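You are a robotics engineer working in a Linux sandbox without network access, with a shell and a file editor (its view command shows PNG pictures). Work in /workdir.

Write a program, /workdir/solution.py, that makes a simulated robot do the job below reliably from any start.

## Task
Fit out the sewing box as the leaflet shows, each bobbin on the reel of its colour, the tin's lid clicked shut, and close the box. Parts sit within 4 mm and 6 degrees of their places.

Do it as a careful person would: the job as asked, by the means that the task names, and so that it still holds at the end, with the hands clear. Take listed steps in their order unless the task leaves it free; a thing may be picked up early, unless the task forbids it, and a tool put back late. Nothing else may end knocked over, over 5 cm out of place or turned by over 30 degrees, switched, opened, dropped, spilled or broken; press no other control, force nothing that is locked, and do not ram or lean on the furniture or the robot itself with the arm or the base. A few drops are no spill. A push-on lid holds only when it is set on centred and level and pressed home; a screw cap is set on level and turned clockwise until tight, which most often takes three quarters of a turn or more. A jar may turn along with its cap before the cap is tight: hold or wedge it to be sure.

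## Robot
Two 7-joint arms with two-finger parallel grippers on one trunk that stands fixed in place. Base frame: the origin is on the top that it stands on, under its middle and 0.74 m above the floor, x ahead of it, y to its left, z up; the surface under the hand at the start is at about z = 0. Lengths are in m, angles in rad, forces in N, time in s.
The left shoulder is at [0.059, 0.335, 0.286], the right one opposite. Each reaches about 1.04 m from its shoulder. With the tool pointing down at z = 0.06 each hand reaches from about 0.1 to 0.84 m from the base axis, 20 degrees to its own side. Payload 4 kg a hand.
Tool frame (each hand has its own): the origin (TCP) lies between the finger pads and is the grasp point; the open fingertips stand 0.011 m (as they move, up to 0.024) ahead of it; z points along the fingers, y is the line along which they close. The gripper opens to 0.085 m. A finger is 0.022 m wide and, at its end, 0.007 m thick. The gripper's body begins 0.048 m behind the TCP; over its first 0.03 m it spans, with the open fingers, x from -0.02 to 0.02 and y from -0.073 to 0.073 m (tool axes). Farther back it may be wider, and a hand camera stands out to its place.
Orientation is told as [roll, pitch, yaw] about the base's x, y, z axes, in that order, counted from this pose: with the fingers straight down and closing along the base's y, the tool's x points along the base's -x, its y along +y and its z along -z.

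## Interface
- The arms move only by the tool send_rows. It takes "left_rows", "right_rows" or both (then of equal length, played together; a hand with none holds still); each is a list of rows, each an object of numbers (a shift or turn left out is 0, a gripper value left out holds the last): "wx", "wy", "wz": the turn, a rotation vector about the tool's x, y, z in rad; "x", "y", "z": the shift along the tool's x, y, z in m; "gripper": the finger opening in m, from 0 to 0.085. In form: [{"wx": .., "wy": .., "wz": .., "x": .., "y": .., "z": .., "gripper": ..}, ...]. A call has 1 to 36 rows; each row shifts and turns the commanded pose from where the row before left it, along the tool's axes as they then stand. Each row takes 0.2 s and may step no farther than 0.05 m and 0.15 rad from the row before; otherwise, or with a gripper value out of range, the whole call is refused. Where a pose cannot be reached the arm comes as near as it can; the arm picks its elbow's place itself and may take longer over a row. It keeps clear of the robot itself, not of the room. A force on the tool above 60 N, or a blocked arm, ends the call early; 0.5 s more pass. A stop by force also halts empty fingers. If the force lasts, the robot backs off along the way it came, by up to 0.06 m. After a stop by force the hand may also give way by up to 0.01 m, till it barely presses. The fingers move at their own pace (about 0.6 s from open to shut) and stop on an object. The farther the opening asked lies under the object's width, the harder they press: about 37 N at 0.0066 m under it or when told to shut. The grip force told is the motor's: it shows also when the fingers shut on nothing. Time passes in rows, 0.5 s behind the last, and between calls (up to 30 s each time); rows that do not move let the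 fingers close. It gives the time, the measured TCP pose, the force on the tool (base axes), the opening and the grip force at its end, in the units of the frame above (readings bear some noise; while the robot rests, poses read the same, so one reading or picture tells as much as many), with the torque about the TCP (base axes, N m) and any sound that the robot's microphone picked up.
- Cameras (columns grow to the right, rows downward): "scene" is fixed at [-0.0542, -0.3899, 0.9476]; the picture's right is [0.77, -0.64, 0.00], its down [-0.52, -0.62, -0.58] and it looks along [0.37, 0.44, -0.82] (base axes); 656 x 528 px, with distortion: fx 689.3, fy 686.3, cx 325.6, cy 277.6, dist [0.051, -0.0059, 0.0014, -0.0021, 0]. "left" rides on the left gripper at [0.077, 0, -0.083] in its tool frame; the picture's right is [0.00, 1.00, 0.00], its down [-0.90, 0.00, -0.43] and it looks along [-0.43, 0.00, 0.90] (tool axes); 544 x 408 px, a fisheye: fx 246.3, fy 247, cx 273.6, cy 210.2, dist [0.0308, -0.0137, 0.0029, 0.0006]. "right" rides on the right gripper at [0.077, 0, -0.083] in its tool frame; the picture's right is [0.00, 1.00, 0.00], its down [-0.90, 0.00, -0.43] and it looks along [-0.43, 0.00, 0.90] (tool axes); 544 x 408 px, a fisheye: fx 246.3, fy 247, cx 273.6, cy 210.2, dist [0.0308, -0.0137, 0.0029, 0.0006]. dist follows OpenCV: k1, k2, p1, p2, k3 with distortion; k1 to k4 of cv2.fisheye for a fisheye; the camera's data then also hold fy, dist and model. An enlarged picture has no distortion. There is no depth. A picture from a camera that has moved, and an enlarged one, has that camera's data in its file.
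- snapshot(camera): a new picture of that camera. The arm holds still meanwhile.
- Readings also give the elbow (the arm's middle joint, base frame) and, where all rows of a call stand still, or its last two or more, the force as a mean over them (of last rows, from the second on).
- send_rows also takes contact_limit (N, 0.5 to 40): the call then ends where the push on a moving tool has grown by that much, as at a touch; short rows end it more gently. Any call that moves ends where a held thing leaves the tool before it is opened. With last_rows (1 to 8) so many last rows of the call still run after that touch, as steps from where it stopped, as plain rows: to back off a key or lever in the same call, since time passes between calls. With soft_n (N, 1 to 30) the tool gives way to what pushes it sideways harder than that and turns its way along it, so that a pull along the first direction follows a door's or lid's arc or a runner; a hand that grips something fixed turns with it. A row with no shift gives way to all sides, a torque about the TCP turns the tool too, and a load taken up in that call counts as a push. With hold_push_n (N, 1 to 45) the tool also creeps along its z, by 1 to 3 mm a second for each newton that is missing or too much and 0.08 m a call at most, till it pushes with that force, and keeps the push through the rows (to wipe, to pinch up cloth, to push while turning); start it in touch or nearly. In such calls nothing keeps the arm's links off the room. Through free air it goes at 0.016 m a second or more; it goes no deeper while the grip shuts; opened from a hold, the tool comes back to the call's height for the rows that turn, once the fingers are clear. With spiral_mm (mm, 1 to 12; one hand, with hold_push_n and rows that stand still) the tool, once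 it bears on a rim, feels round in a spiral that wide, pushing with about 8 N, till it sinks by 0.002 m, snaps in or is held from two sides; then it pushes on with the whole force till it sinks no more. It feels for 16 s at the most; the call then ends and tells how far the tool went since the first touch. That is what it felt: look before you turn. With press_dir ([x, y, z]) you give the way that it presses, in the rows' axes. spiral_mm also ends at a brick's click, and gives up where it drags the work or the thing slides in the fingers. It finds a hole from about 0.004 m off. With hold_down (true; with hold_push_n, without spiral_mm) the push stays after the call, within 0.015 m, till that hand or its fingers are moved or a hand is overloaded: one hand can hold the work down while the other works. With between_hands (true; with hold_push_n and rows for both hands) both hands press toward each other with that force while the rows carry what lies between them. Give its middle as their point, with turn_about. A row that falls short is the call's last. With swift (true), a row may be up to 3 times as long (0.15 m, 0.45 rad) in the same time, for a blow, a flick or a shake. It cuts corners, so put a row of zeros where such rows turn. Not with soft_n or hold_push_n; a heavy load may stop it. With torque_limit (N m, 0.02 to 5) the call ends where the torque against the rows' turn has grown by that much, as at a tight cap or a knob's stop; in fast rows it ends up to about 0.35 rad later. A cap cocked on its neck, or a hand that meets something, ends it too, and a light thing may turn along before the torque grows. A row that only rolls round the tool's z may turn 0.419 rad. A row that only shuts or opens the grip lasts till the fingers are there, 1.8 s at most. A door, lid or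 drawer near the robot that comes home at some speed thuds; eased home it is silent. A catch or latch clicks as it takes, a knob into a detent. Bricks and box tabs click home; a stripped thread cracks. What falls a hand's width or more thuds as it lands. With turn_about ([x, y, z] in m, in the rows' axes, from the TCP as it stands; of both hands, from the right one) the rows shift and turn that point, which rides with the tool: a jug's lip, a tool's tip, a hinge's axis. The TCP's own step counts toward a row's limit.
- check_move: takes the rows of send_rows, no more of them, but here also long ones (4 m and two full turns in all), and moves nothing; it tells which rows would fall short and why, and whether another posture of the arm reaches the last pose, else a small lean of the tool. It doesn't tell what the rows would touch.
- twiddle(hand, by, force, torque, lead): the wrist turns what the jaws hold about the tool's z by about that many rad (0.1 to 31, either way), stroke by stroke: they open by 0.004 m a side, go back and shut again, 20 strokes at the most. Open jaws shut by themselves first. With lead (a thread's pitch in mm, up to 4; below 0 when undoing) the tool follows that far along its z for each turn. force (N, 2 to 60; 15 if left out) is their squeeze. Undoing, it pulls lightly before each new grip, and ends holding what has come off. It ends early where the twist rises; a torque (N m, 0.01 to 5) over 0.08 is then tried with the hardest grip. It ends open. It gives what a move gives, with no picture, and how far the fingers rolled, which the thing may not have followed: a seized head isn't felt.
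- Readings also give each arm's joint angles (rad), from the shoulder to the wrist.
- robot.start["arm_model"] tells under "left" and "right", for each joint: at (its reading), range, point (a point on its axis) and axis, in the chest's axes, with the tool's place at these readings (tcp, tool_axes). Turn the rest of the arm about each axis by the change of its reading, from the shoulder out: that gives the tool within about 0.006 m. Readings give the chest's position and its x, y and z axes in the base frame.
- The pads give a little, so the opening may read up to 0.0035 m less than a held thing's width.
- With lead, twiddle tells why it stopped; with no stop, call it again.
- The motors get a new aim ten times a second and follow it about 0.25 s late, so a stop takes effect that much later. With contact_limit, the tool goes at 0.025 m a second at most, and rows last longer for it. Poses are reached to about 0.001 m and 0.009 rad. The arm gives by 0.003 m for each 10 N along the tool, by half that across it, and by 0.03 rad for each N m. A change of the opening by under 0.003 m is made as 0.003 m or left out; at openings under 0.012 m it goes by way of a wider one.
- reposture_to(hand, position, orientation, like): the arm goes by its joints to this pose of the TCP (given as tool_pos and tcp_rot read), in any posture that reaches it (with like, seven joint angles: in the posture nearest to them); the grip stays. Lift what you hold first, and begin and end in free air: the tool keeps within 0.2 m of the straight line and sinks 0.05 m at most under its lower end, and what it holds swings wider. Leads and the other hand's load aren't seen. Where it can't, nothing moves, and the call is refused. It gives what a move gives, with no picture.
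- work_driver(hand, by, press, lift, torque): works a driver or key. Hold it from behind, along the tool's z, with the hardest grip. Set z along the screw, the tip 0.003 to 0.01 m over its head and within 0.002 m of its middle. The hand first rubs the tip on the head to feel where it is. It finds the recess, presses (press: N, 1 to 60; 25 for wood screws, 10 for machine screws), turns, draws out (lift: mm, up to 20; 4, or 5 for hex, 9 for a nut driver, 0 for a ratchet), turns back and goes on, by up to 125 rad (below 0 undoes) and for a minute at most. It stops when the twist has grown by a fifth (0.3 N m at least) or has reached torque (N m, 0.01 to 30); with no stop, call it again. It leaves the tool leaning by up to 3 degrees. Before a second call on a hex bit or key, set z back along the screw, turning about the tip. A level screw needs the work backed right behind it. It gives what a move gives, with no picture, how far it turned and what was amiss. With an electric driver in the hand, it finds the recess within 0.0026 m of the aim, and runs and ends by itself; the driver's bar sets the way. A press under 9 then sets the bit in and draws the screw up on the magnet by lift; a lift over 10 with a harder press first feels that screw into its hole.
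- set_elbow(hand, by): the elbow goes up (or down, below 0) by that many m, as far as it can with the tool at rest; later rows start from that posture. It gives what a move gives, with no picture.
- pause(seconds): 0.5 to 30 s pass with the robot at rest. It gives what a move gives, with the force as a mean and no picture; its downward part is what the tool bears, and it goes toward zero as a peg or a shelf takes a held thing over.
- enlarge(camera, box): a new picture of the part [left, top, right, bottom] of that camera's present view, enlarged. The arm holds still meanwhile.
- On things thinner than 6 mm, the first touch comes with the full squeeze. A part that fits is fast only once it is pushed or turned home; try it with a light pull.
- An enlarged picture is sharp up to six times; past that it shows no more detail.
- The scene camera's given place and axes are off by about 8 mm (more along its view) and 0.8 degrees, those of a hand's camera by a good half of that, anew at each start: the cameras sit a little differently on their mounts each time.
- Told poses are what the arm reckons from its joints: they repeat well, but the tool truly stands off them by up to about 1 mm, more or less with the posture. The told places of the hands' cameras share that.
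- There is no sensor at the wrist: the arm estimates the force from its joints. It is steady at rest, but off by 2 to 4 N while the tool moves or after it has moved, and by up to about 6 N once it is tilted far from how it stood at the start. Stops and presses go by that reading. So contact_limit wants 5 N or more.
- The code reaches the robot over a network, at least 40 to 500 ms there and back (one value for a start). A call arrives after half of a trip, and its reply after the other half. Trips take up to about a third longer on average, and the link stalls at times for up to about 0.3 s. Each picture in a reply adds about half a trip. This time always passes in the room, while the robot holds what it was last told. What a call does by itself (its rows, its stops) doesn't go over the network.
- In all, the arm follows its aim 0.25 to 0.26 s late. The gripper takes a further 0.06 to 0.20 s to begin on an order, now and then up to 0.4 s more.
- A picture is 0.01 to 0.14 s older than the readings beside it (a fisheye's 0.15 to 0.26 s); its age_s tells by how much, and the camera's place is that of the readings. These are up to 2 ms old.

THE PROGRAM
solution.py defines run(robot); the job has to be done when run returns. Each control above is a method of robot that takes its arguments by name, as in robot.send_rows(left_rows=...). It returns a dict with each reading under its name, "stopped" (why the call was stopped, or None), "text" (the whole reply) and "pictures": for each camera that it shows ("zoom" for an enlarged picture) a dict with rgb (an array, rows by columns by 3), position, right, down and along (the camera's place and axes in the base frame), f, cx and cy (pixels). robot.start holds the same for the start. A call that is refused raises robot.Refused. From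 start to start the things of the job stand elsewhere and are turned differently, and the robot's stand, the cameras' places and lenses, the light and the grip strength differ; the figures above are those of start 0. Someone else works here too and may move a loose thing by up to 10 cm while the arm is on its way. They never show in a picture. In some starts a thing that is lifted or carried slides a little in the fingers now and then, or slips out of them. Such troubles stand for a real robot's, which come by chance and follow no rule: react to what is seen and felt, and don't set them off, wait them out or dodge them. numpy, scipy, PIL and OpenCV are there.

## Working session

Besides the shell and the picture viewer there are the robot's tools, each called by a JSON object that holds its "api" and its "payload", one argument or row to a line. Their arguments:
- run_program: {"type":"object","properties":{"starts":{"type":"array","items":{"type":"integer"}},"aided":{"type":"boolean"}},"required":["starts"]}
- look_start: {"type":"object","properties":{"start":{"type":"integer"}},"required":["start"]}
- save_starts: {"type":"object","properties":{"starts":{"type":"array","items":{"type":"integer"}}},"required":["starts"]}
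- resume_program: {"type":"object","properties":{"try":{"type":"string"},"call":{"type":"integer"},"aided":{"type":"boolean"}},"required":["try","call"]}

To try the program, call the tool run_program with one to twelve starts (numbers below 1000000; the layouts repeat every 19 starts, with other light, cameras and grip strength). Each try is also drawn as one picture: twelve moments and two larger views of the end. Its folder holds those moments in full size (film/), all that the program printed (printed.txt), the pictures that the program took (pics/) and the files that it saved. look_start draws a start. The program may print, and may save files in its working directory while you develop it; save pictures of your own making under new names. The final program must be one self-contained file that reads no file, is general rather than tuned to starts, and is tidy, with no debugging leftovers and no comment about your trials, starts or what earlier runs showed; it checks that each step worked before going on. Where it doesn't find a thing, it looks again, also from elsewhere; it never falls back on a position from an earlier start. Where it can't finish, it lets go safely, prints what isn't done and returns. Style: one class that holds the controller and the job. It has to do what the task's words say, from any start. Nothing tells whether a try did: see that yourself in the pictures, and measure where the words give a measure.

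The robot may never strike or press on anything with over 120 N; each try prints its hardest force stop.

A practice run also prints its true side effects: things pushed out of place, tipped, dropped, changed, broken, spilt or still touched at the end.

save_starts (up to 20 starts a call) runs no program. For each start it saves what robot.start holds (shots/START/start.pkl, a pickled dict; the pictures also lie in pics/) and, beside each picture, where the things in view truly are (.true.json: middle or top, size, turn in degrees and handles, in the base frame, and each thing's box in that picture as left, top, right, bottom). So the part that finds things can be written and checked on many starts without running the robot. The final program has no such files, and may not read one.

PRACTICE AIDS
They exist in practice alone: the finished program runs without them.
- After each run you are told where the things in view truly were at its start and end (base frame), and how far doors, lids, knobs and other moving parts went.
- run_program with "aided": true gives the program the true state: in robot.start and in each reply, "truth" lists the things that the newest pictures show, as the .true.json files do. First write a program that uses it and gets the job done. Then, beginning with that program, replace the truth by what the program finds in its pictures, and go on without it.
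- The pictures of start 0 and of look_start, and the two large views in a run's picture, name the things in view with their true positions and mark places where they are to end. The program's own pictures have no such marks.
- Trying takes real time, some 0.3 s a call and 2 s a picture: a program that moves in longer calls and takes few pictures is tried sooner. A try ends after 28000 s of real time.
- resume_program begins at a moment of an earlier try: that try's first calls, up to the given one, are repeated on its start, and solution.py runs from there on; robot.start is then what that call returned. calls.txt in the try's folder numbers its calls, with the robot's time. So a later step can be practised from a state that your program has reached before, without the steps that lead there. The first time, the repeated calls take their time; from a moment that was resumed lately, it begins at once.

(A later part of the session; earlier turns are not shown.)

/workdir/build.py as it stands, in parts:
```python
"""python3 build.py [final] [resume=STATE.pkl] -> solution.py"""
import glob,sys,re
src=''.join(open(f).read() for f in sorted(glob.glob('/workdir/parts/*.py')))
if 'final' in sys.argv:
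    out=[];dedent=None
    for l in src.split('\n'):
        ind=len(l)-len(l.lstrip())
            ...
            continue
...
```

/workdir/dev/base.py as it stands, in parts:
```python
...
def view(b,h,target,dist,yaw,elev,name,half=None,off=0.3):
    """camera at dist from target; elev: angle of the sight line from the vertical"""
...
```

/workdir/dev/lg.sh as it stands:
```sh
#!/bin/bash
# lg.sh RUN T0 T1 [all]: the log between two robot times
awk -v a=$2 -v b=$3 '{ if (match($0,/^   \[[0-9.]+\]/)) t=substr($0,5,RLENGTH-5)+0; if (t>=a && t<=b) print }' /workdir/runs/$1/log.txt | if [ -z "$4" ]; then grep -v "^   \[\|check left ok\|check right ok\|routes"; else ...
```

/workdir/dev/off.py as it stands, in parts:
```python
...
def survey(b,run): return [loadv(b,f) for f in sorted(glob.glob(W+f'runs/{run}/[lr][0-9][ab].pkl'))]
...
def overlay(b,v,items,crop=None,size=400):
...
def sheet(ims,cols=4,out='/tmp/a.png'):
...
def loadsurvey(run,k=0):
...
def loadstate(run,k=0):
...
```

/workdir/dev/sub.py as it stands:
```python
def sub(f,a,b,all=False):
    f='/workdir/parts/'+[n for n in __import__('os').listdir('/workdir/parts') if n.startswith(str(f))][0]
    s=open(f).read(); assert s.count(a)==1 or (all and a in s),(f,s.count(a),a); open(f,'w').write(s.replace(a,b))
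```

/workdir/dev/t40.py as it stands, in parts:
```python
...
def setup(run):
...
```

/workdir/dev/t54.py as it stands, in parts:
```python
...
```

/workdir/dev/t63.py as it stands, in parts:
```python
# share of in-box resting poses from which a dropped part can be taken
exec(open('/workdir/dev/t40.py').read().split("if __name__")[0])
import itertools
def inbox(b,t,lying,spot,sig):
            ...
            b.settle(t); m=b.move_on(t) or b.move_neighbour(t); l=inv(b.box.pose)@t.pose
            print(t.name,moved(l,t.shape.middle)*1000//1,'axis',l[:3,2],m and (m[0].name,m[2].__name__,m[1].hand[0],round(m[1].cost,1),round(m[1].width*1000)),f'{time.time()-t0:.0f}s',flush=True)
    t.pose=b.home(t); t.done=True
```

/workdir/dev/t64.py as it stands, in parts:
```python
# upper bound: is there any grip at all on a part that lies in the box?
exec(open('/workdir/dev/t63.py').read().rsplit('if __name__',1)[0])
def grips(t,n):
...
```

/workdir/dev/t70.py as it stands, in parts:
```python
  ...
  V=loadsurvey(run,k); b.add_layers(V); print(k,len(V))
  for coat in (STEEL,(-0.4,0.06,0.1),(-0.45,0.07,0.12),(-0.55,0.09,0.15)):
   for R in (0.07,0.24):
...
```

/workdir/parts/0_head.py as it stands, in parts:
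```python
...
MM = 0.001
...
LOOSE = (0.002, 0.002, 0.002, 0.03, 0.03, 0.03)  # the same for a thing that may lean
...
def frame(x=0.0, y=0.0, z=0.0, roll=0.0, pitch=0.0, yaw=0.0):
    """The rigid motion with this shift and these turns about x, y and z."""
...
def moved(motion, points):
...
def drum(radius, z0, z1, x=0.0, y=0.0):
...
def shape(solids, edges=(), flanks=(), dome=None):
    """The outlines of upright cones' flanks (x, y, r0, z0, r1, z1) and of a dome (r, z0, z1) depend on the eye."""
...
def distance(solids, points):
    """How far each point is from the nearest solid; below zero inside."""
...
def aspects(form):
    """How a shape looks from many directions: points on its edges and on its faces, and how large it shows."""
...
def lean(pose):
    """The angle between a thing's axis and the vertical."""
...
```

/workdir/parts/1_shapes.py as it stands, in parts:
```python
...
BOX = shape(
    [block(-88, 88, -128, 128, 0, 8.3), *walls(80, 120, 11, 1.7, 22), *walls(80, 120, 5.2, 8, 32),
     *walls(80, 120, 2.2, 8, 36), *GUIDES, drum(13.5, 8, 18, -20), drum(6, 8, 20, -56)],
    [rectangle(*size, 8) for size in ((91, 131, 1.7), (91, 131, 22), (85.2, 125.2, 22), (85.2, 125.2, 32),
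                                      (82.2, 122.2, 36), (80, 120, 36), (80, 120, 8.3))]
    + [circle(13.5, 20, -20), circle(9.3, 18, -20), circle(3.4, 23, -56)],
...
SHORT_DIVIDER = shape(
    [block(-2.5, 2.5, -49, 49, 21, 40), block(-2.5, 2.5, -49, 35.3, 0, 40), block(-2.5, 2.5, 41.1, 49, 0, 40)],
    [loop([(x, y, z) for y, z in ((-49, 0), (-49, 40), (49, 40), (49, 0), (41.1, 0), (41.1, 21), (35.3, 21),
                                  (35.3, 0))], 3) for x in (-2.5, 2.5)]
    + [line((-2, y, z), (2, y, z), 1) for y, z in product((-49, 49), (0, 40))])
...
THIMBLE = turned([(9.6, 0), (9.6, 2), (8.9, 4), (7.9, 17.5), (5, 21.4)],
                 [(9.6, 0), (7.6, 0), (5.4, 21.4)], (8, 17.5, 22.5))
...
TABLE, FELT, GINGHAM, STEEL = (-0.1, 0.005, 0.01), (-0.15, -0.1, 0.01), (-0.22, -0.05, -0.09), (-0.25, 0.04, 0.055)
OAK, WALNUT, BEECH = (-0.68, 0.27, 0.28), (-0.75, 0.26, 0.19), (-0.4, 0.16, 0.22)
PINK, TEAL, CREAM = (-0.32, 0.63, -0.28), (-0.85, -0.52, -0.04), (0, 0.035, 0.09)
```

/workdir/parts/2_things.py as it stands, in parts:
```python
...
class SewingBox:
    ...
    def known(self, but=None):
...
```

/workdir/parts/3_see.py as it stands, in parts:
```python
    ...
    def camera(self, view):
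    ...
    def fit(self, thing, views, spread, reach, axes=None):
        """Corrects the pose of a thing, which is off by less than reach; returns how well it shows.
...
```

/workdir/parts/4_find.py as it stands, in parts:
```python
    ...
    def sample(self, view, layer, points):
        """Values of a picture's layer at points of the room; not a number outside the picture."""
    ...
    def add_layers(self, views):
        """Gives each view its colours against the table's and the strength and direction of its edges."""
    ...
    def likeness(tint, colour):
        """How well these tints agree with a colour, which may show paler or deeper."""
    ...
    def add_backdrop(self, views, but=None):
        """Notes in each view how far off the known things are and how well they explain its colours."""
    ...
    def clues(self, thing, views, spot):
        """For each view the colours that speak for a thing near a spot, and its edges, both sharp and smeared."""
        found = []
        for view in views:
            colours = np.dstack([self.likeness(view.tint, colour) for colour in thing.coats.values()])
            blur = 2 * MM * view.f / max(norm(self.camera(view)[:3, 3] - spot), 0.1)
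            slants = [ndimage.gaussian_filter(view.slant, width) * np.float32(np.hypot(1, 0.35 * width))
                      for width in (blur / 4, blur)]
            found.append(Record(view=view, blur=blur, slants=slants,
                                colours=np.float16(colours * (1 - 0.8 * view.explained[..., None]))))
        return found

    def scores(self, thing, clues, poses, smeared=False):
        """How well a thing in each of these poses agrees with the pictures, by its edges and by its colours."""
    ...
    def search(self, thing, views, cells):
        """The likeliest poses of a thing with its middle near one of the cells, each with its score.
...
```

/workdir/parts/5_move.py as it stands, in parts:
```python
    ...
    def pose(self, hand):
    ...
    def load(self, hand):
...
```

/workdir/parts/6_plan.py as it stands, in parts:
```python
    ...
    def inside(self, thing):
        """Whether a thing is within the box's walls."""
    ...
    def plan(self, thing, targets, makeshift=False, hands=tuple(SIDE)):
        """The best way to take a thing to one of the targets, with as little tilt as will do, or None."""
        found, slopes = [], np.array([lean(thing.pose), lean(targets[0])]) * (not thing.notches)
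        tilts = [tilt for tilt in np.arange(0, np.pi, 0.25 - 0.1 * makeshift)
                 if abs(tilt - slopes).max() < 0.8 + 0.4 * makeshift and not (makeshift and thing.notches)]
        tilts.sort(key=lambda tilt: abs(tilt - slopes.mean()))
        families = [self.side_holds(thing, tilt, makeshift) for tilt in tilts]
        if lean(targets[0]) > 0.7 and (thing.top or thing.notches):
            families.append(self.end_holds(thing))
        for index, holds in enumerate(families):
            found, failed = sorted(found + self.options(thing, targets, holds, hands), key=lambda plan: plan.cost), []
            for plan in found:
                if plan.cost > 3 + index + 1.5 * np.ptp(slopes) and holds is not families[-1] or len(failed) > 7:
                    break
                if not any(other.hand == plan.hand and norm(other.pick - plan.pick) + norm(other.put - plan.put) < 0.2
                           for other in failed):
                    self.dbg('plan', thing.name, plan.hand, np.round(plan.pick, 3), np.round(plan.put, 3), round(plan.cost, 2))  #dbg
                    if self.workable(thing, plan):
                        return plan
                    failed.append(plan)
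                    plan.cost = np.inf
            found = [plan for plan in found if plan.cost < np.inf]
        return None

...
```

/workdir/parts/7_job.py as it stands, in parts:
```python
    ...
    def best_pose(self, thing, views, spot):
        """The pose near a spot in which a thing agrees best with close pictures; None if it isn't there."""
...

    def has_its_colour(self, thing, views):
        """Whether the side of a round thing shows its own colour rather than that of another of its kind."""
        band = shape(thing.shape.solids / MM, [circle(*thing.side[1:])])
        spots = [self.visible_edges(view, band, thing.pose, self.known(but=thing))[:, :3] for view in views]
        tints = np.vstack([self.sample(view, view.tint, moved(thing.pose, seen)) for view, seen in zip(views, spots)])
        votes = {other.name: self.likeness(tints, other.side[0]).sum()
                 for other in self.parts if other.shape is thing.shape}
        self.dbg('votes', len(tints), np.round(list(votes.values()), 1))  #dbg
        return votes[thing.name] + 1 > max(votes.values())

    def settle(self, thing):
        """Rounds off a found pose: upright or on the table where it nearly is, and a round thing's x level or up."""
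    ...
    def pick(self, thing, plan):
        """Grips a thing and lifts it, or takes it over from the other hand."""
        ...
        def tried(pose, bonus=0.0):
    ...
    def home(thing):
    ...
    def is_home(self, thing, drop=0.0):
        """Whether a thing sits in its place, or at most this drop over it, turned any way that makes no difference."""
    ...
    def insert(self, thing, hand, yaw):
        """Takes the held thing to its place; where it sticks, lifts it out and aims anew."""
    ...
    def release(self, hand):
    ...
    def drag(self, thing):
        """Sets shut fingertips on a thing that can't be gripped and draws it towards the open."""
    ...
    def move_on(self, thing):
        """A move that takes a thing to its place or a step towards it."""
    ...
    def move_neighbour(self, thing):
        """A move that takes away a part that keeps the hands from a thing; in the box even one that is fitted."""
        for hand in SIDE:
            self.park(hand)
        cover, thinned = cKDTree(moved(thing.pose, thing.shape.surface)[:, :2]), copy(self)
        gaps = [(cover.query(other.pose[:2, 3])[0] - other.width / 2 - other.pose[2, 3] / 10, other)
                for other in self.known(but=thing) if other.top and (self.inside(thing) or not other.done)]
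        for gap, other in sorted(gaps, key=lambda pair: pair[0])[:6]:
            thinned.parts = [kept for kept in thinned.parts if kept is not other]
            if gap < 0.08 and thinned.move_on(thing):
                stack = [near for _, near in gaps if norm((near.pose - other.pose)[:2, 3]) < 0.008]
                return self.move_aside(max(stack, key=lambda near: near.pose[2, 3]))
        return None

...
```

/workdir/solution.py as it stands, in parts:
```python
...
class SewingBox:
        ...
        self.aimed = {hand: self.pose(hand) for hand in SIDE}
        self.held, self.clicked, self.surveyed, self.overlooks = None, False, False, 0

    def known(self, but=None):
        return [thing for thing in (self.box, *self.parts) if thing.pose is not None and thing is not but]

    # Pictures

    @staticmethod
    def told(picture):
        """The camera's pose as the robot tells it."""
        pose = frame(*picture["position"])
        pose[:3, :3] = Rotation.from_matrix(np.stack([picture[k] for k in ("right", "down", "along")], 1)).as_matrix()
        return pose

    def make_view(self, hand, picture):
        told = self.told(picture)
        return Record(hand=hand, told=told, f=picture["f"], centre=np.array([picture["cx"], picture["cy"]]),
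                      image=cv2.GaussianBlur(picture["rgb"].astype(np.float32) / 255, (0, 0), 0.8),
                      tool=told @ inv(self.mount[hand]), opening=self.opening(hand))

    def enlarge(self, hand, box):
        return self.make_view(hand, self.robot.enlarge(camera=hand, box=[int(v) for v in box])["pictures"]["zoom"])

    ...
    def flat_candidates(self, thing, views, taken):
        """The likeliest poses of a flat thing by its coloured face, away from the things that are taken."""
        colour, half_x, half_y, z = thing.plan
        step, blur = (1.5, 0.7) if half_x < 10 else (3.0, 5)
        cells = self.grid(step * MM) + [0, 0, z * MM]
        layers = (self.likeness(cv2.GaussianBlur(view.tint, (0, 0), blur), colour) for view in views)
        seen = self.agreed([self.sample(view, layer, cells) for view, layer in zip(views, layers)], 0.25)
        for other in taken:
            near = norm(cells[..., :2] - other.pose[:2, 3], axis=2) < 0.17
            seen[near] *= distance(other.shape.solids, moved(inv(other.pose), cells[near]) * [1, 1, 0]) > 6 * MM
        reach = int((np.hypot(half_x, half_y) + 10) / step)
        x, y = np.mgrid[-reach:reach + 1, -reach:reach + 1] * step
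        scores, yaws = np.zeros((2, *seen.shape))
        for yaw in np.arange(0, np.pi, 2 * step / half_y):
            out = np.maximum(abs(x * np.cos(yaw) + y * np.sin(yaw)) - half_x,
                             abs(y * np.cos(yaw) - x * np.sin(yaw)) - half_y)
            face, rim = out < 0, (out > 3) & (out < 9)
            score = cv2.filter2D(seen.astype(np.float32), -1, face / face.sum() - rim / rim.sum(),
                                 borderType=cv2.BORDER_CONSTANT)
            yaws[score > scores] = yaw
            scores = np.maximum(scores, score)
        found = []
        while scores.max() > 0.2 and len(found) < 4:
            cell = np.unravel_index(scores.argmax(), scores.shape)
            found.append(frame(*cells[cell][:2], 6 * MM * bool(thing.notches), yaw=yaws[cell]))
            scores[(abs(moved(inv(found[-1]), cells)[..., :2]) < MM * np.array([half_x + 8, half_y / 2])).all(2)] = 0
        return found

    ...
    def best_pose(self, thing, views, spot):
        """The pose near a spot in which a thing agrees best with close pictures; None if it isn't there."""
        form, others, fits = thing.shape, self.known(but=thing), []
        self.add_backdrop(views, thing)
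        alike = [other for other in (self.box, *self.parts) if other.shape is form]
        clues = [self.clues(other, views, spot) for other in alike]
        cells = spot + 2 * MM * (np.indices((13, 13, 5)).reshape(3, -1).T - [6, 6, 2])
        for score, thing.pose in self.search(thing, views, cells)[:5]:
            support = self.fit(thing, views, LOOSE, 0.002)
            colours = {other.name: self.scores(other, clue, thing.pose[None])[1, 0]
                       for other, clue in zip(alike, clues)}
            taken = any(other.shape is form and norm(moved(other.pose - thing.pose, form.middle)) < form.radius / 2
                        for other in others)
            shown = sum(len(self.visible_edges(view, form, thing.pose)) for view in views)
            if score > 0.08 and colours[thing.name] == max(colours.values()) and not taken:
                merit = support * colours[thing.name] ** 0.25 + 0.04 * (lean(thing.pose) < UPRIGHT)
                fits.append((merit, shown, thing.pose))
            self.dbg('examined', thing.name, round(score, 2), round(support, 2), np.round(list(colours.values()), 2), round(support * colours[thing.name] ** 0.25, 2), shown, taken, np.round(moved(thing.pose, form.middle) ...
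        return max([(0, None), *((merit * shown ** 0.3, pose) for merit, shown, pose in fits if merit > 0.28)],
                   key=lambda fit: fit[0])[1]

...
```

```bash
cd /workdir && cat > /tmp/e.py <<'E'
import sys; sys.path.insert(0,'/workdir/dev')
from sub import sub
sub(7,'''        if move := self.move_on(thing) or self.move_neighbour(thing):
            thing, plan, then = move
            self.pick(thing, plan)
            then(thing, plan)
        else:
            self.drag(thing)
''','''        stray = next((other for other in self.known(but=self.box)
                      if not other.done and self.inside(other) and not self.is_home(other)), thing)
        if move := (self.move_on if stray is thing else self.move_aside)(stray) or self.move_neighbour(stray):
            thing, plan, then = move
            self.pick(thing, plan)
            then(thing, plan)
        else:
            self.drag(stray)
''')
sub(7,'''        if giver:
            self.release(giver.hand)
        tool = self.tool(hand)
''','''        if giver:
            self.release(giver.hand)
        tool, thing.done = self.tool(hand), False
''')
sub(7,'''        for bearing in np.arange(12) * np.pi / 6:
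            way = 0.05 * np.array''','''        for bearing, length in product(np.arange(12) * np.pi / 6, (0.05, 0.015)):
            way = length * np.array''')
E
python3 /tmp/e.py
cat > dev/t75.py <<'E'
# in-box rescue, played through with ideal moves
exec(open('/workdir/dev/t63.py').read().rsplit('if __name__',1)[0])
N=int(sys.argv[3]); b=setup(sys.argv[2]); b.parked=lambda h:True; b.wall=getattr(b,'wall',0.7)
b.travel=b.move=b.feel=b.send=lambda *a,**k:None; b.rows=lambda *a:None; b.aimed=b.cur
for t in b.parts:
    if t.name in sys.argv[4].split(','):
        ok=0
        for k in range(N):
            keep=[(p,p.pose,p.done) for p in b.parts]; t.tried=[]
            t.pose=inbox(b,t,k%4>0 if 'bobbin' not in t.name and 'lid' not in t.name else k%4==0,b.home(t)[:2,3],0.035); t0=time.time(); log=[]
            if t.pose is None: continue
            b.settle(t); l=inv(b.box.pose)@t.pose
            for _ in range(6):
                m=b.move_on(t) or b.move_neighbour(t)
                if m:
                    log.append(m[0].name.replace(' ','')[:9]+f':{m[1].cost:.0f}')
                    if m[0] is t: ok+=1; break
                    m[0].pose=m[1].target; m[0].done=False
                else:
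                    n=len(t.tried); p=t.pose
                    try: b.drag(t)
                    except RuntimeError: pass
                    if len(t.tried)==n: log.append('STUCK'); break
                    cover=moved(p,t.shape.surface); top=cover[(cover[:,2]-0.5*norm((cover-moved(p,t.shape.middle))[:,:2],axis=1)).argmax()]
                    d=t.tried[-1][:2]-top[:2]; log.append(f'drag{norm(d)*1000:.0f}'); others=[o for o in b.known(t) if o is b.box or o.done]
                    t.pose=p
                    for s in np.linspace(0,1,11):
                        q=frame(*s*d)@p
                        if all(distance(o.shape.solids,moved(inv(o.pose)@q,t.shape.surface)).min()>-0.0003 for o in others): t.pose=q
                        else: break
            print(t.name,moved(l,t.shape.middle)*1000//1,l[:3,2].round(1),*log,f'{time.time()-t0:.0f}s',flush=True)
            for p,q,d in keep: p.pose,p.done=q,d
        print('TOTAL',t.name,ok,'of',N,flush=True)
    t.pose=b.home(t); t.done=True
E
export OMP_NUM_THREADS=1 OPENBLAS_NUM_THREADS=1
(timeout 1500 python3 dev/t75.py 1 028_start47 8 'green reel,yellow bobbin' > /tmp/o1.txt 2>&1 &) ; (timeout 1500 python3 dev/t75.py 1 028_start47 8 'needle case,thimble,pincushion,button tin,tin lid' > /tmp/o2.txt 2>&1 &); sleep 570; cat /tmp/o1.txt /tmp/o2.txt
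```

```text
green reel [29. 20. 36.] [0. 0. 1.] yellowree:1 greenreel:4 12s
green reel [-47. -67.  21.] [-1.  -0.3  0. ] greenreel:7 2s
green reel [ 59. -29.  27.] [ 0.3 -0.9  0. ] STUCK 21s
green reel [ 55. -17.  27.] [-0.6 -0.8  0. ] greenreel:7 1s
green reel [26. -1. 36.] [0. 0. 1.] greenreel:2 1s
green reel [36. 11. 27.] [0.6 0.8 0. ] yellowree:1 greenreel:7 23s
green reel [51. 15. 27.] [1.  0.1 0. ] yellowree:1 greenreel:6 28s
green reel [ 37. -21.  27.] [ 1.  -0.2  0. ] STUCK 23s
TOTAL green reel 6 of 8
yellow bobbin [23. 49. 24.] [-0.9 -0.4  0. ] STUCK 48s
yellow bobbin [26. 13. 20.] [0. 0. 1.] STUCK 24s
yellow bobbin [-32.  54.  14.] [0. 0. 1.] yellowbob:4 5s
yellow bobbin [20. 25. 20.] [0. 0. 1.] STUCK 25s
yellow bobbin [31. 68. 24.] [-0.9  0.3  0. ] STUCK 45s
yellow bobbin [25. 63. 20.] [0. 0. 1.] STUCK 22s
yellow bobbin [68. 18. 20.] [0. 0. 1.] yellowree:1 greenreel:1 yellowbob:5 33s
yellow bobbin [68. 77. 20.] [0. 0. 1.] yellowree:1 redbobbin:1 redreel:1 yellowbob:4 47s
TOTAL yellow bobbin 3 of 8
needle case [-8. 28. 37.] [0. 0. 1.] drag50 drag50 drag50 drag50 drag50 drag50 118s
needle case [-34.  71.  16.] [ 0.9 -0.5  0. ] drag15 needlecas:3 63s
needle case [-56. -80.  16.] [-0.1 -1.   0. ] needlecas:7 2s
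needle case [-42.  58.  16.] [-1.   0.2  0. ] drag15 needlecas:7 65s
needle case [-12.  25.  37.] [0. 0. 1.] needlecas:5 3s
needle case [-29. -75.  16.] [0.7 0.7 0. ] needlecas:4 7s
needle case [-47. -74.  16.] [-1.  -0.3  0. ] needlecas:5 4s
needle case [-23. -76.  16.] [ 0.9 -0.4  0. ] needlecas:6 5s
TOTAL needle case 7 of 8
thimble [-46. -19.  19.] [0. 0. 1.] thimble:5 3s
```

```bash
cd /workdir && sleep 420; tail -n +10 /tmp/o2.txt; pgrep -f t75; python3 res.py 027_start48 | tail -16 | head -5
```

```text
thimble [-46. -19.  19.] [0. 0. 1.] thimble:5 3s
thimble [-37. -26.  17.] [ 0.7 -0.7  0. ] drag15 drag15 drag15 drag15 drag15 drag15 410s
thimble [-46. -21.  17.] [0.9 0.5 0. ] drag15 drag15 drag15 drag15 drag15 drag15 304s
23737
23740
8 893.8 green reel 454
9 948.2 green reel 486
10 988.1 blue reel 511
11 1035.6 purple reel 536
12 1068.8 red bobbin 557
```

```bash
cd /workdir && pkill -f t75; cat > /tmp/e.py <<'E'
import sys; sys.path.insert(0,'/workdir/dev')
from sub import sub
sub(7,'''        gaps = [(cover.query(other.pose[:2, 3])[0] - other.width / 2 - other.pose[2, 3] / 10, other)
                for other in self.known(but=thing) if other.top and (self.inside(thing) or not other.done)]
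        for gap, other in sorted(gaps, key=lambda pair: pair[0])[:6]:
''','''        gaps = [(cover.query(moved(other.pose, other.shape.surface)[:, :2])[0].min() + 0.03 * (not other.top), other)
                for other in self.known(but=thing)
                if (other.top or other.done and other.shape is SHORT_DIVIDER) and (self.inside(thing) or not other.done)]
        for gap, other in sorted(gaps, key=lambda pair: pair[0])[:8]:
''')
sub(6,'''                 if abs(tilt - slopes).max() < 0.8 + 0.4 * makeshift and not (makeshift and thing.notches)]
''','''                 if abs(tilt - slopes).max() < 0.8 + 0.4 * makeshift and not (thing.notches and lean(targets[0]) > 0.7)]
''')
E
python3 /tmp/e.py; export OMP_NUM_THREADS=1 OPENBLAS_NUM_THREADS=1
(timeout 1500 python3 dev/t75.py 1 028_start47 8 'thimble' > /tmp/o1.txt 2>&1 &) ; (timeout 1500 python3 dev/t75.py 1 028_start47 6 'pincushion,button tin,tin lid' > /tmp/o2.txt 2>&1 &); sleep 560; cat /tmp/o1.txt /tmp/o2.txt
```

```text
thimble [-41. -19.  19.] [0. 0. 1.] needlecas:1 thimble:4 15s
thimble [-44.  10.  17.] [ 0. -1.  0.] drag15 drag15 drag15 drag15 drag15 drag15 470s
thimble [-37. -26.  17.] [ 0.3 -1.   0. ] rightshor:1 thimble:7 27s
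thimble [-21. -95.  17.] [-0.1 -1.   0. ] thimble:7 3s
thimble [-63. -15.  19.] [0. 0. 1.] thimble:4 3s
thimble [-49.  74.  17.] [-0.7 -0.7  0. ] thimble:4 8s
thimble [-50. -17.  17.] [-0.6 -0.8  0. ] rightshor:1 thimble:6 31s
pincushion [-24.  91.  26.] [0. 0. 1.] pincushio:2 4s
pincushion [-37.  71.  30.] [-1.   0.1  0. ] pincushio:2 5s
pincushion [-34.  82.  30.] [0.6 0.8 0. ] pincushio:5 2s
pincushion [-35.  90.  30.] [-0.2 -1.   0. ] pincushio:5 7s
pincushion [-37.  96.  26.] [0. 0. 1.] pincushio:4 0s
pincushion [-42.  82.  30.] [-0.1 -1.   0. ] pincushio:6 1s
TOTAL pincushion 6 of 6
button tin [-32. -88.  21.] [0. 0. 1.] buttontin:4 1s
button tin [-36. -81.  31.] [-0.9  0.5  0. ] buttontin:6 6s
button tin [-49. -63.  31.] [ 0.2 -1.   0. ] rightshor:3 buttontin:2 23s
button tin [-27. -88.  31.] [-0.8 -0.6  0. ] buttontin:6 2s
button tin [-19. -96.  21.] [0. 0. 1.] drag15 buttontin:5 30s
button tin [-22. -72.  31.] [ 1.  -0.2  0. ] buttontin:3 7s
TOTAL button tin 6 of 6
tin lid [-33. -28.  33.] [-0.  1.  0.] tinlid:8 3s
tin lid [-47. -27.  33.] [ 0.1 -1.   0. ] rightshor:4 tinlid:4 40s
TOTAL tin lid 2 of 6
```

```bash
cd /workdir && pkill -f t75; cat > /tmp/e.py <<'E'
import sys; sys.path.insert(0,'/workdir/dev')
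from sub import sub
sub(7,'again = sum(norm(pose + way - other) < 0.03 for other in thing.tried)','again = sum(norm((pose + way - other)[:2]) < length / 2 for other in thing.tried)')
E
python3 /tmp/e.py; python3 res.py 027_start48 | grep thimble | head -3; python3 res.py 027_start48 $(python3 res.py 027_start48 | grep '1438' | cut -d' ' -f1)
```

```text
18 1408.4 thimble 778
19 1438.0 thimble 796
20 1531.3 thimble 832
1927 lines
027_start48 call 796 thimble
```

{"api": "resume_program", "payload": {
  "try": "027_start48",
  "call": 796
}}

```text
start 48: the program ran to its end; ended at 3554 s after 1037 calls; force stops 0; side effects: none; picture: runs/029_start48/film.png
truly, at the start (base frame, m): sewing box middle [0.224, 0.161, 0.018], turned 179.0 degrees; long divider middle [0.497, 0.438, 0.026], turned -84.0 degrees; short divider middle [0.463, 0.435, 0.026], turned -84.0 degrees; short divider middle [0.429, 0.431, 0.026], turned -84.0 degrees; peg rail middle [0.322, -0.099, 0.034], turned -88.0 degrees; cotton reel middle [0.457, 0.168, 0.022], turned 74.0 degrees; full bobbin middle [0.24, -0.132, 0.006], turned 81.0 degrees; cotton reel middle [0.022, -0.199, 0.022], turned -129.0 degrees; full bobbin middle [0.479, -0.03, 0.006], turned 5.0 degrees; cotton reel middle [0.516, -0.126, 0.022], turned 110.0 degrees; full bobbin middle [0.083, -0.05, 0.006], turned -169.0 degrees; cotton reel middle [0.142, 0.007, 0.022], turned -112.0 degrees; full bobbin middle [0.225, -0.029, 0.006], turned -100.0 degrees; cotton reel middle [0.511, -0.076, 0.022], turned -86.0 degrees; full bobbin middle [0.126, -0.159, 0.006], turned -65.0 degrees; felt pincushion middle [0.464, 0.27, 0.018], turned 93.0 degrees
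truly, at the end (base frame, m): sewing box middle [0.224, 0.162, 0.018], turned 179.0 degrees; long divider middle [0.224, 0.154, 0.028], turned 179.0 degrees; short divider middle [0.264, 0.191, 0.028], turned -91.0 degrees; short divider middle [0.184, 0.193, 0.028], turned -91.0 degrees; peg rail middle [0.222, 0.113, 0.042], turned -2.0 degrees; cotton reel middle [0.313, 0.109, 0.038], turned 88.0 degrees; full bobbin middle [0.313, 0.11, 0.066], turned 79.0 degrees; cotton reel middle [0.268, 0.112, 0.038], turned 124.0 degrees; full bobbin middle [0.268, 0.112, 0.066], turned 1.0 degrees; cotton reel middle [0.223, 0.114, 0.038], turned -161.0 degrees; full bobbin middle [0.223, 0.113, 0.066], turned -172.0 degrees; cotton reel middle [0.177, 0.115, 0.038], turned 112.0 degrees; full bobbin middle [0.178, 0.115, 0.066], turned -102.0 degrees; cotton reel middle [0.132, 0.116, 0.038], turned -73.0 degrees; full bobbin middle [0.132, 0.116, 0.066], turned -103.0 degrees; felt pincushion middle [0.464, 0.27, 0.018], turned 93.0 degrees
At 2126 s: the thimble is not to be seen
At 2811 s: the thimble is not to be seen
At 3530 s: the thimble is not to be seen
Not in place: thimble, pincushion, button tin, tin lid, box lid
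```

```bash
cd /workdir; bash dev/lg.sh 029_start48 1430 1750 | grep -v 'fit#\|votes' | cut -c1-140 | head -40; python3 - <<'E'
exec(open('/workdir/dev/off.py').read())
true=np.load('/tmp/thimble48.npy'); print(moved(true,THIMBLE.middle))
E
```

```text
  survey0 8 views
  guess thimble 0.16 [205. 210.  14.] 3.14
  survey1 3 views
  examined thimble 0.07 0.48 [] 0.26 260 False [202. 211.  17.] 1.54
  examined thimble 0.05 0.4 [] 0.23 247 False [205. 208.  18.] 3.06
  examined thimble 0.05 0.39 [] 0.21 208 False [205. 210.  20.] 0.43
  examined thimble 0.05 0.48 [] 0.25 232 False [203. 210.  21.] 1.46
  examined thimble 0.05 0.4 [] 0.23 274 False [204. 214.  20.] 2.33
  guess thimble 0.19 [369. 140.  10.] 1.49
  survey2 3 views
  examined thimble 0.06 0.3 [] 0.23 239 False [368. 134.   8.] 1.93
  examined thimble 0.06 0.3 [] 0.24 239 False [368. 145.   8.] 1.94
  examined thimble 0.05 0.26 [] 0.21 240 False [368. 162.   9.] 1.93
  examined thimble 0.04 0.25 [] 0.2 241 False [369. 122.  12.] 1.93
  examined thimble 0.04 0.31 [] 0.25 245 False [368. 106.  10.] 1.95
  guess thimble 0.19 [368. 120.  12.] 1.54
  survey3 3 views
  examined thimble 0.06 0.31 [] 0.25 238 False [367. 118.   8.] 1.93
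  examined thimble 0.05 0.27 [] 0.22 239 False [368. 106.  11.] 1.94
  examined thimble 0.04 0.3 [] 0.24 239 False [367.  96.   9.] 1.94
  examined thimble 0.04 0.23 [] 0.2 182 False [369. 108.  13.] 1.27
  examined thimble 0.04 0.25 [] 0.21 182 False [370.  98.  15.] 1.23
  guess thimble 0.16 [370. 161.  10.] 1.53
  survey4 3 views
  examined thimble 0.05 0.25 [] 0.19 204 False [368. 162.   8.] 1.92
  examined thimble 0.05 0.23 [] 0.18 208 False [368. 176.   9.] 1.92
  examined thimble 0.04 0.21 [] 0.17 200 False [372. 192.  18.] 1.91
  examined thimble 0.04 0.22 [] 0.19 262 False [375. 214.  10.] 1.38
  examined thimble 0.04 0.21 [] 0.19 262 False [374. 198.  11.] 1.35
  survey5 26 views
  guess thimble 0.15 [400. 455.   8.] 1.7
  survey6 3 views
  examined thimble 0.07 0.26 [] 0.18 220 False [413. 455.  11.] 1.43
  examined thimble 0.05 0.24 [] 0.16 220 False [417. 459.  11.] 1.39
  examined thimble 0.04 0.15 [] 0.11 218 False [403. 435.  10.] 1.68
  examined thimble 0.04 0.22 [] 0.16 243 False [403. 449.  10.] 1.63
  examined thimble 0.04 0.26 [] 0.2 276 False [387. 448.   6.] 2.03
  guess thimble 0.12 [ 256. -326.   10.] 1.61
  survey7 3 views
  examined thimble 0.04 0.11 [] 0.09 236 False [ 242. -346.   24.] 2.02
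[0.20132119 0.21013724 0.01708863]
```

```bash
cd /workdir && cat > dev/t76.py <<'E'
exec(open('/workdir/dev/off.py').read())
np.set_printoptions(suppress=True,linewidth=200,precision=2)
b=loadstate('029_start48',0); b.dbg=lambda *a:None
t=[p for p in b.parts if p.name=='thimble'][0]; true=np.load('/tmp/thimble48.npy')
V=loadsurvey('029_start48',1); b.add_layers(V); t.pose=true; print(b.fit(t,V,LOOSE,0.002)); true=t.pose
sheet([overlay(b,v,[(t.shape,t.pose,b.known(t))],90,400) for v in V],3)
b.add_backdrop(V,t); looks=aspects(t.shape)
for v in V:
    eye=moved(inv(t.pose),b.camera(v)[:3,3])-t.shape.middle; k=(looks.sights@eye).argmax()
    p=moved(t.pose,looks.points[k,48:]); ti=b.sample(v,v.tint,p); ex=b.sample(v,v.explained,p)
    print(np.nanpercentile(ti,[15,50,85],axis=0).T.astype(float).round(2).tolist(), np.nanmean(ex).round(2), np.nanmean(b.likeness(ti,STEEL)).round(2))
for coat in (STEEL,(-0.45,0.07,0.12),(-0.6,0.11,0.2)):
    t.coats={0:coat}; t.absent=[]
    print(coat,b.scores(t,b.clues(t,V,true[:3,3]),true[None]).ravel())
    b.dbg=lambda k,*a:k=='examined' and print(*a)
    p=b.best_pose(t,V,np.array([0.205,0.210,0.014])); print(p is not None and p[:3,2],true[:3,2])
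E
python3 dev/t76.py
```

```text
0.5397320335315764
[[-1.42, -0.64, -0.6], [0.02, 0.16, 0.2], [0.14, 0.28, 0.33]] 0.15 0.07
[[-0.59, -0.47, -0.2], [0.05, 0.14, 0.2], [0.08, 0.19, 0.33]] 0.02 0.21
[[-0.51, -0.32, -0.19], [0.05, 0.15, 0.18], [0.06, 0.26, 0.29]] 0.57 0.16
(-0.25, 0.04, 0.055) [0.18 0.06]
thimble 0.07 0.54 [] 0.28 260 False [202. 210.  18.] 1.53
thimble 0.05 0.46 [] 0.26 248 False [206. 209.  16.] 3.05
thimble 0.05 0.46 [] 0.24 273 False [204. 216.  22.] 2.24
thimble 0.05 0.5 [] 0.28 214 False [205. 209.  24.] 0.53
thimble 0.04 0.56 [] 0.3 228 False [203. 209.  21.] 1.56
False [-1.   -0.02  0.09]
(-0.45, 0.07, 0.12) [0.18 0.16]
thimble 0.1 0.52 [] 0.35 229 False [202. 211.  18.] 1.57
thimble 0.07 0.56 [] 0.37 232 False [205. 211.  18.] 1.16
thimble 0.06 0.49 [] 0.3 221 False [220. 215.  14.] 1.72
thimble 0.06 0.53 [] 0.35 276 False [204. 216.  21.] 2.2
thimble 0.06 0.46 [] 0.3 245 False [205. 209.  17.] 3.09
[-1.   -0.07 -0.  ] [-1.   -0.02  0.09]
(-0.6, 0.11, 0.2) [0.18 0.3 ]
thimble 0.14 0.54 [] 0.4 260 False [202. 210.  18.] 1.54
thimble 0.1 0.53 [] 0.39 228 False [204. 210.  17.] 1.55
thimble 0.09 0.43 [] 0.31 211 False [199. 213.  15.] 0.68
thimble 0.07 0.49 [] 0.36 275 False [205. 215.  21.] 2.32
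thimble 0.07 0.46 [] 0.33 189 False [200. 209.  17.] 0.97
[-0.99 -0.15  0.03] [-1.   -0.02  0.09]
```

View /tmp/a.png

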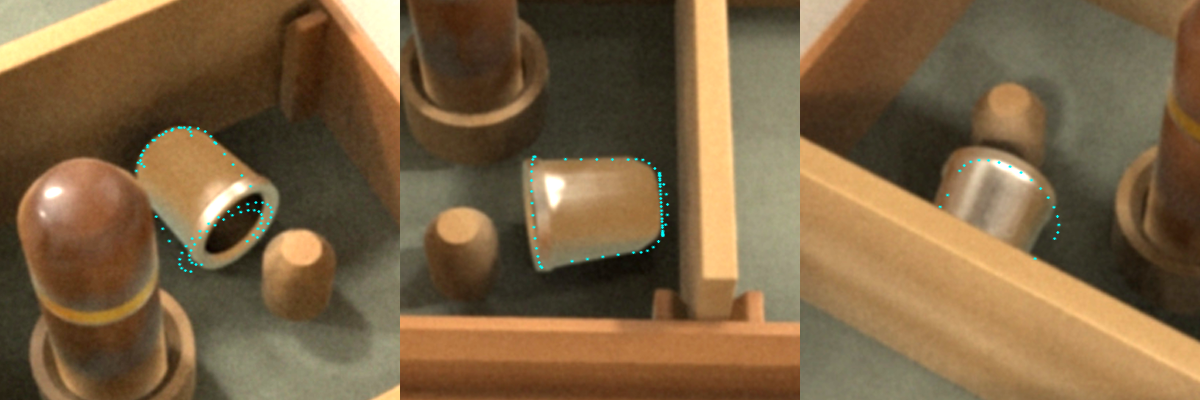

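```bash
cd /workdir && cat > dev/t77.py <<'E'
exec(open('/workdir/dev/off.py').read())
np.set_printoptions(suppress=True,linewidth=200,precision=2)
b=loadstate('029_start48',0); b.dbg=lambda *a:None
t=[p for p in b.parts if p.name=='thimble'][0]; true=np.load('/tmp/thimble48.npy')
V=loadsurvey('029_start48',1); b.add_layers(V); res=[]
for dx in (-4,0,4):
  for dy in (-4,0,4):
    for yaw in (-0.3,0,0.3):
        t.pose=frame(dx*MM,dy*MM)@true@frame(*t.shape.middle)@frame(roll=yaw)@frame(*-t.shape.middle); s=b.fit(t,V,LOOSE,0.002); res.append((s,t.pose))
res.sort(key=lambda r:-r[0])
for s,p in res[:4]: print(round(s,2),moved(inv(b.box.pose)@p,t.shape.middle)*1000,(inv(b.box.pose)@p)[:3,2])
t.pose=res[0][1]; print([v.hand for v in V])
sheet([overlay(b,v,[(t.shape,t.pose,b.known(t)),(BOX,b.box.pose,b.known(b.box))]+[(o.shape,o.pose,b.known(o)) for o in b.parts[:3]+[b.parts[-6]]],None,450) for v in V],3)
E
python3 dev/t77.py
```

```text
0.54 [-47.24 -22.48  15.82] [ 0.04 -1.    0.09]
0.52 [-51.23 -22.76  18.17] [-0.16 -0.97  0.17]
0.51 [-44.18 -26.04  17.22] [-0.13 -0.99  0.1 ]
0.5 [-47.79 -22.92  16.98] [-0.15 -0.98  0.16]
['right', 'right', 'right']
```

View /tmp/a.png

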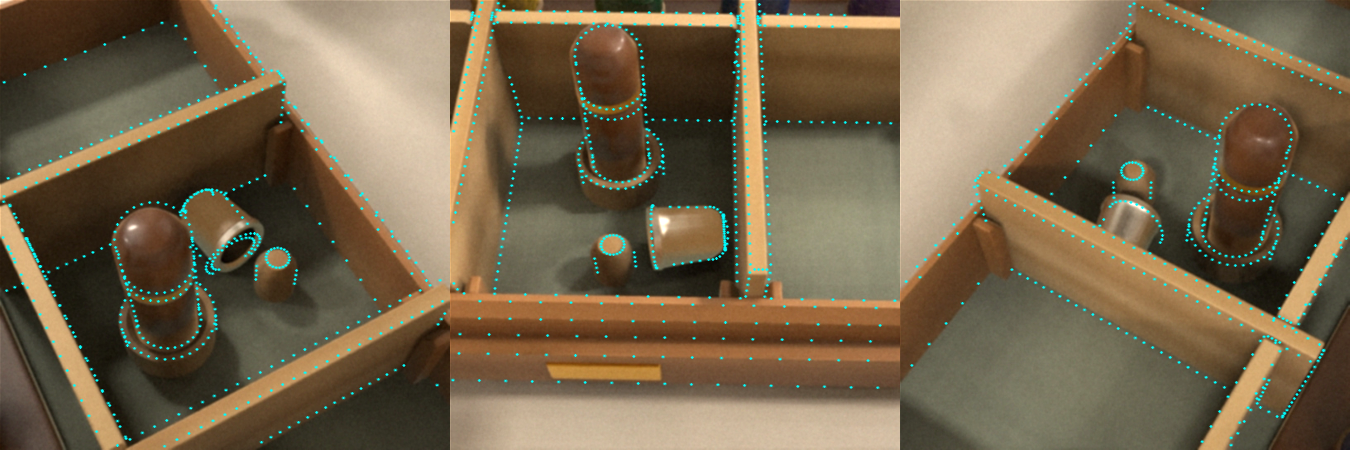

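```bash
cd /workdir && cat > /tmp/e.py <<'E'
import sys; sys.path.insert(0,'/workdir/dev')
from sub import sub
sub(4,'''            blur = 2 * MM * view.f''','''            if thing.shape is THIMBLE:
                colours = np.maximum(colours, np.dstack([self.likeness(view.tint, MIRRORED_WOOD) * (view.depth < 1)]))
            blur = 2 * MM * view.f''')
sub(2,'''PINK, TEAL, CREAM =''','''MIRRORED_WOOD = (-0.55, 0.12, 0.21)  # how steel shows in the box
PINK, TEAL, CREAM =''')
E
python3 /tmp/e.py; sed -i 's/for coat in (STEEL,(-0.45,0.07,0.12),(-0.6,0.11,0.2))/for coat in (STEEL,)/' dev/t76.py; sed -i 's/for coat in (STEEL,(-0.4,0.06,0.1),(-0.45,0.07,0.12),(-0.55,0.09,0.15))/for coat in (STEEL,)/' dev/t70.py; python3 dev/t76.py | tail -7; python3 dev/t70.py 19 | tail -2;  python3 dev/t54.py thimble 026_start63 026_start56 026_start28 027_start35 027_start36 027_start48 027_start49 2>&1 | tail -12
```

```text
0.5397320335315764
[[-1.42, -0.64, -0.6], [0.02, 0.16, 0.2], [0.14, 0.28, 0.33]] 0.15 0.07
[[-0.59, -0.47, -0.2], [0.05, 0.14, 0.2], [0.08, 0.19, 0.33]] 0.02 0.21
[[-0.51, -0.32, -0.19], [0.05, 0.15, 0.18], [0.06, 0.26, 0.29]] 0.57 0.16
['survey0.pkl', 'survey1.pkl', 'survey10.pkl', 'survey11.pkl', 'survey12.pkl', 'survey13.pkl', 'survey14.pkl', 'survey15.pkl', 'survey16.pkl', 'survey17.pkl', 'survey18.pkl', 'survey19.pkl', 'survey2.pkl', 'survey20.pkl', 'survey21.pkl', 'survey22.pkl', 'survey23.pkl', 'survey24.pkl', 'survey25.pkl', 'survey26.pkl', 'survey27.pkl', 'survey28.pkl', 'survey29.pkl', 'survey3.pkl', 'survey30.pkl', 'survey31.pkl', 'survey32.pkl', 'survey33.pkl', 'survey34.pkl', 'survey35.pkl', 'survey36.pkl', 'survey37.pkl', 'survey38.pkl', 'survey39.pkl', 'survey4.pkl', 'survey40.pkl', 'survey41.pkl', 'survey42.pkl', 'survey43.pkl', 'survey44.pkl', 'survey45.pkl',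 'survey46.pkl', 'survey47.pkl', 'survey48.pkl', 'survey49.pkl', 'survey5.pkl', 'survey50.pkl', 'survey51.pkl', 'survey52.pkl', 'survey53.pkl', 'survey54.pkl', 'survey55.pkl', 'survey56.pkl', 'survey57.pkl', 'survey58.pkl', 'survey59.pkl', 'survey6.pkl', 'survey60.pkl', 'survey61.pkl', 'survey62.pkl', 'survey63.pkl', 'survey64.pkl', 'survey65.pkl', 'survey66.pkl', 'survey67.pkl', 'survey68.pkl', 'survey7.pkl', 'survey8.pkl', 'survey9.pkl']
19 8
Traceback (most recent call last):
  File "/workdir/dev/t54.py", line 13, in <module>
    G=b.search(t,V,cells); d=[norm((moved(g,t.shape.middle)-true[:3,3])[:2])<0.015 for s,g in G]
  File "core", line 762, in search
  File "core", line 722, in clues
NameError: name 'MIRRORED_WOOD' is not definedTraceback (most recent call last):
  File "/tmp/e.py", line 6, in <module>
    sub(2,'''PINK, TEAL, CREAM =''','''MIRRORED_WOOD = (-0.55, 0.12, 0.21)  # how steel shows in the box
    ~~~^^^^^^^^^^^^^^^^^^^^^^^^^^^^^^^^^^^^^^^^^^^^^^^^^^^^^^^^^^^^^^^^^^^^^^^^^^^^^^^^^^^^^^^^^^^^^^^^^
    PINK, TEAL, CREAM =''')
    ^^^^^^^^^^^^^^^^^^^^^^^
  File "/workdir/dev/sub.py", line 3, in sub
    s=open(f).read(); assert s.count(a)==1 or (all and a in s),(f,s.count(a),a); open(f,'w').write(s.replace(a,b))
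                             ^^^^^^^^^^^^^^^^^^^^^^^^^^^^^^^^^
AssertionError: ('/workdir/parts/2_things.py', 0, 'PINK, TEAL, CREAM =')
Traceback (most recent call last):
  File "/workdir/dev/t76.py", line 14, in <module>
    print(coat,b.scores(t,b.clues(t,V,true[:3,3]),true[None]).ravel())
                          ~~~~~~~^^^^^^^^^^^^^^^^
  File "core", line 722, in clues
NameError: name 'MIRRORED_WOOD' is not defined
Traceback (most recent call last):
  File "/workdir/dev/t70.py", line 16, in <module>
    G=b.search(t,V,cells); d=[norm((moved(g,t.shape.middle)-moved(true,t.shape.middle))[:2])<0.012 for s,g in G]
  File "core", line 762, in search
  File "core", line 722, in clues
NameError: name 'MIRRORED_WOOD' is not defined
```

```bash
cd /workdir && cat > /tmp/e.py <<'E'
import sys; sys.path.insert(0,'/workdir/dev')
from sub import sub
sub(1,'''PINK, TEAL, CREAM =''','''MIRRORED_WOOD = (-0.55, 0.12, 0.21)  # how steel shows in the box
PINK, TEAL, CREAM =''')
E
python3 /tmp/e.py; sed -i '/^print(sorted/d' dev/t70.py; python3 dev/t76.py | tail -7; python3 dev/t70.py 19 | tail -2;  python3 dev/t54.py thimble 026_start63 026_start56 026_start28 027_start35 027_start36 027_start48 027_start49 2>&1 | tail -12
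```

```text
(-0.25, 0.04, 0.055) [0.18 0.33]
thimble 0.14 0.55 [] 0.44 235 False [202. 211.  18.] 1.54
thimble 0.1 0.52 [] 0.4 227 False [203. 211.  18.] 1.54
thimble 0.09 0.44 [] 0.34 205 False [204. 211.  22.] 0.39
thimble 0.08 0.51 [] 0.38 276 False [205. 215.  20.] 2.21
thimble 0.08 0.43 [] 0.32 201 False [200. 209.  17.] 0.9
[-0.99 -0.12  0.03] [-1.   -0.02  0.09]
(-0.25, 0.04, 0.055) 0.07 0.27/0.14 [-54.  -5.  11.]
(-0.25, 0.04, 0.055) 0.24 0.26/0.21 [ 29. 146.  12.]
026_start63 thimble 0.26/0.25[0.23 0.18]
026_start56 thimble 0.20/0.16[0.37 0.16]
026_start28 thimble 0.32/0.15
027_start35 thimble 0.27/0.23[0.24 0.19]
027_start36 thimble 0.30/0.21
027_start48 thimble 0.29/0.22
027_start49 thimble 0.27/0.21
```

```bash
cd /workdir && cat > dev/t78.py <<'E'
exec(open('/workdir/dev/off.py').read())
np.set_printoptions(suppress=True,linewidth=200,precision=2)
b=loadstate('029_start48',0); b.dbg=lambda k,*a:k=='examined' and print(*a)
t=[p for p in b.parts if p.name=='thimble'][0]; true=np.load('/tmp/thimble48.npy')
import re
L=open(W+'runs/029_start48/log.txt').read().split('\n'); post=moved(b.home(t),t.shape.middle); print(post)
for k in [1]+[int(re.search(r'survey(\d+)',L[j])[1]) for i,l in enumerate(L) if 'guess thimble' in l and norm(np.array(re.search(r'\[(.*)\]',l)[1].split(),float)[:2]*MM-post[:2])<0.02 for j in [next(j for j in range(i,len(L)) if 'survey' in L[j])]][:2]:
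    V=loadsurvey('029_start48',k); b.add_layers(V); t.absent=[moved(true,t.shape.middle)]; print(k)
    b.best_pose(t,V,post)
E
python3 dev/t78.py; cat > /tmp/e.py <<'E'
import sys; sys.path.insert(0,'/workdir/dev')
from sub import sub
sub(1,'''drum(13.5, 8, 18, -20), drum(6, 8, 20, -56)],''','''drum(13.5, 8, 18, -20), drum(6, 8, 20, -56), drum(5, 20, 23, -56)],''')
E
python3 /tmp/e.py;  python3 dev/t78.py; python3 dev/t54.py thimble 026_start63 027_start35 027_start36
```

```text
[0.22 0.22 0.02]
1
thimble 0.07 0.49 [] 0.35 213 False [221. 216.  17.] 1.69
thimble 0.05 0.44 [] 0.27 205 False [222. 201.  41.] 0.19
thimble 0.04 0.47 [] 0.29 275 False [226. 221.  26.] 2.08
thimble 0.04 0.45 [] 0.27 205 False [224. 214.  13.] 0.28
thimble 0.04 0.4 [] 0.24 250 False [229. 219.  14.] 2.62
[0.22 0.22 0.02]
1
thimble 0.07 0.46 [] 0.33 213 False [221. 216.  17.] 1.68
thimble 0.06 0.43 [] 0.27 251 False [224. 201.  32.] 3.03
thimble 0.05 0.48 [] 0.32 191 False [219. 218.  14.] 1.18
thimble 0.05 0.44 [] 0.27 215 False [220. 201.  45.] 1.82
thimble 0.05 0.52 [] 0.3 232 False [228. 220.  19.] 1.08
026_start63 thimble 0.26/0.24[0.23 0.18]
027_start35 thimble 0.27/0.15
027_start36 thimble 0.30/0.24[0.25 0.1 ]
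```

```bash
cd /workdir && cat > /tmp/e.py <<'E'
import sys; sys.path.insert(0,'/workdir/dev')
from sub import sub
sub(4,'''            if thing.shape is THIMBLE:
''','''            if mirroring:
''')
sub(4,'''        found = []
        for view in views:
            colours = np.dstack''','''        found = []
        mirroring = thing.shape is THIMBLE and thing.last is not None and norm((thing.last - self.box.pose)[:2, 3]) < 0.15
        for view in views:
            colours = np.dstack''')
sub(7,'''            taken = any(other.shape is form and norm(moved(other.pose - thing.pose, form.middle)) < form.radius / 2
                        for other in others)
''','''            taken = any(self.overlaps(thing, other) for other in others)
''')
sub(7,'''    def has_its_colour''','''    @staticmethod
    def overlaps(thing, other):
        """Whether a thing's pose is that of another of its kind, or lies through the other."""
        form, middle = thing.shape, moved(inv(other.pose) @ thing.pose, thing.shape.middle)
        return (other.shape is form and norm(middle - form.middle) < form.radius / 2
                or lean(thing.pose) > 0.5 and distance(other.shape.solids, middle[None])[0] < 0)

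    def has_its_colour''')
E
python3 /tmp/e.py;  python3 dev/t78.py; python3 dev/t76.py | tail -6;  python3 res.py 027_start48 19; cat >> solution.py <<'E'
ROUNDS = 9
E
```

```text
[0.22 0.22 0.02]
1
thimble 0.07 0.46 [] 0.33 213 True [221. 216.  17.] 1.68
thimble 0.06 0.43 [] 0.27 251 False [224. 201.  32.] 3.03
thimble 0.05 0.48 [] 0.32 191 True [219. 218.  14.] 1.18
thimble 0.05 0.44 [] 0.27 215 False [220. 201.  45.] 1.82
thimble 0.05 0.52 [] 0.3 232 True [228. 220.  19.] 1.08
thimble 0.14 0.55 [] 0.44 235 False [202. 211.  18.] 1.54
thimble 0.1 0.6 [] 0.46 226 False [202. 210.  19.] 1.64
thimble 0.08 0.53 [] 0.4 276 False [204. 216.  21.] 2.2
thimble 0.08 0.41 [] 0.3 214 False [200. 212.  16.] 0.6
thimble 0.08 0.45 [] 0.34 201 False [200. 209.  18.] 0.93
[ 0.98  0.2  -0.07] [-1.   -0.02  0.09]
1937 lines
027_start48 call 796 thimble
```

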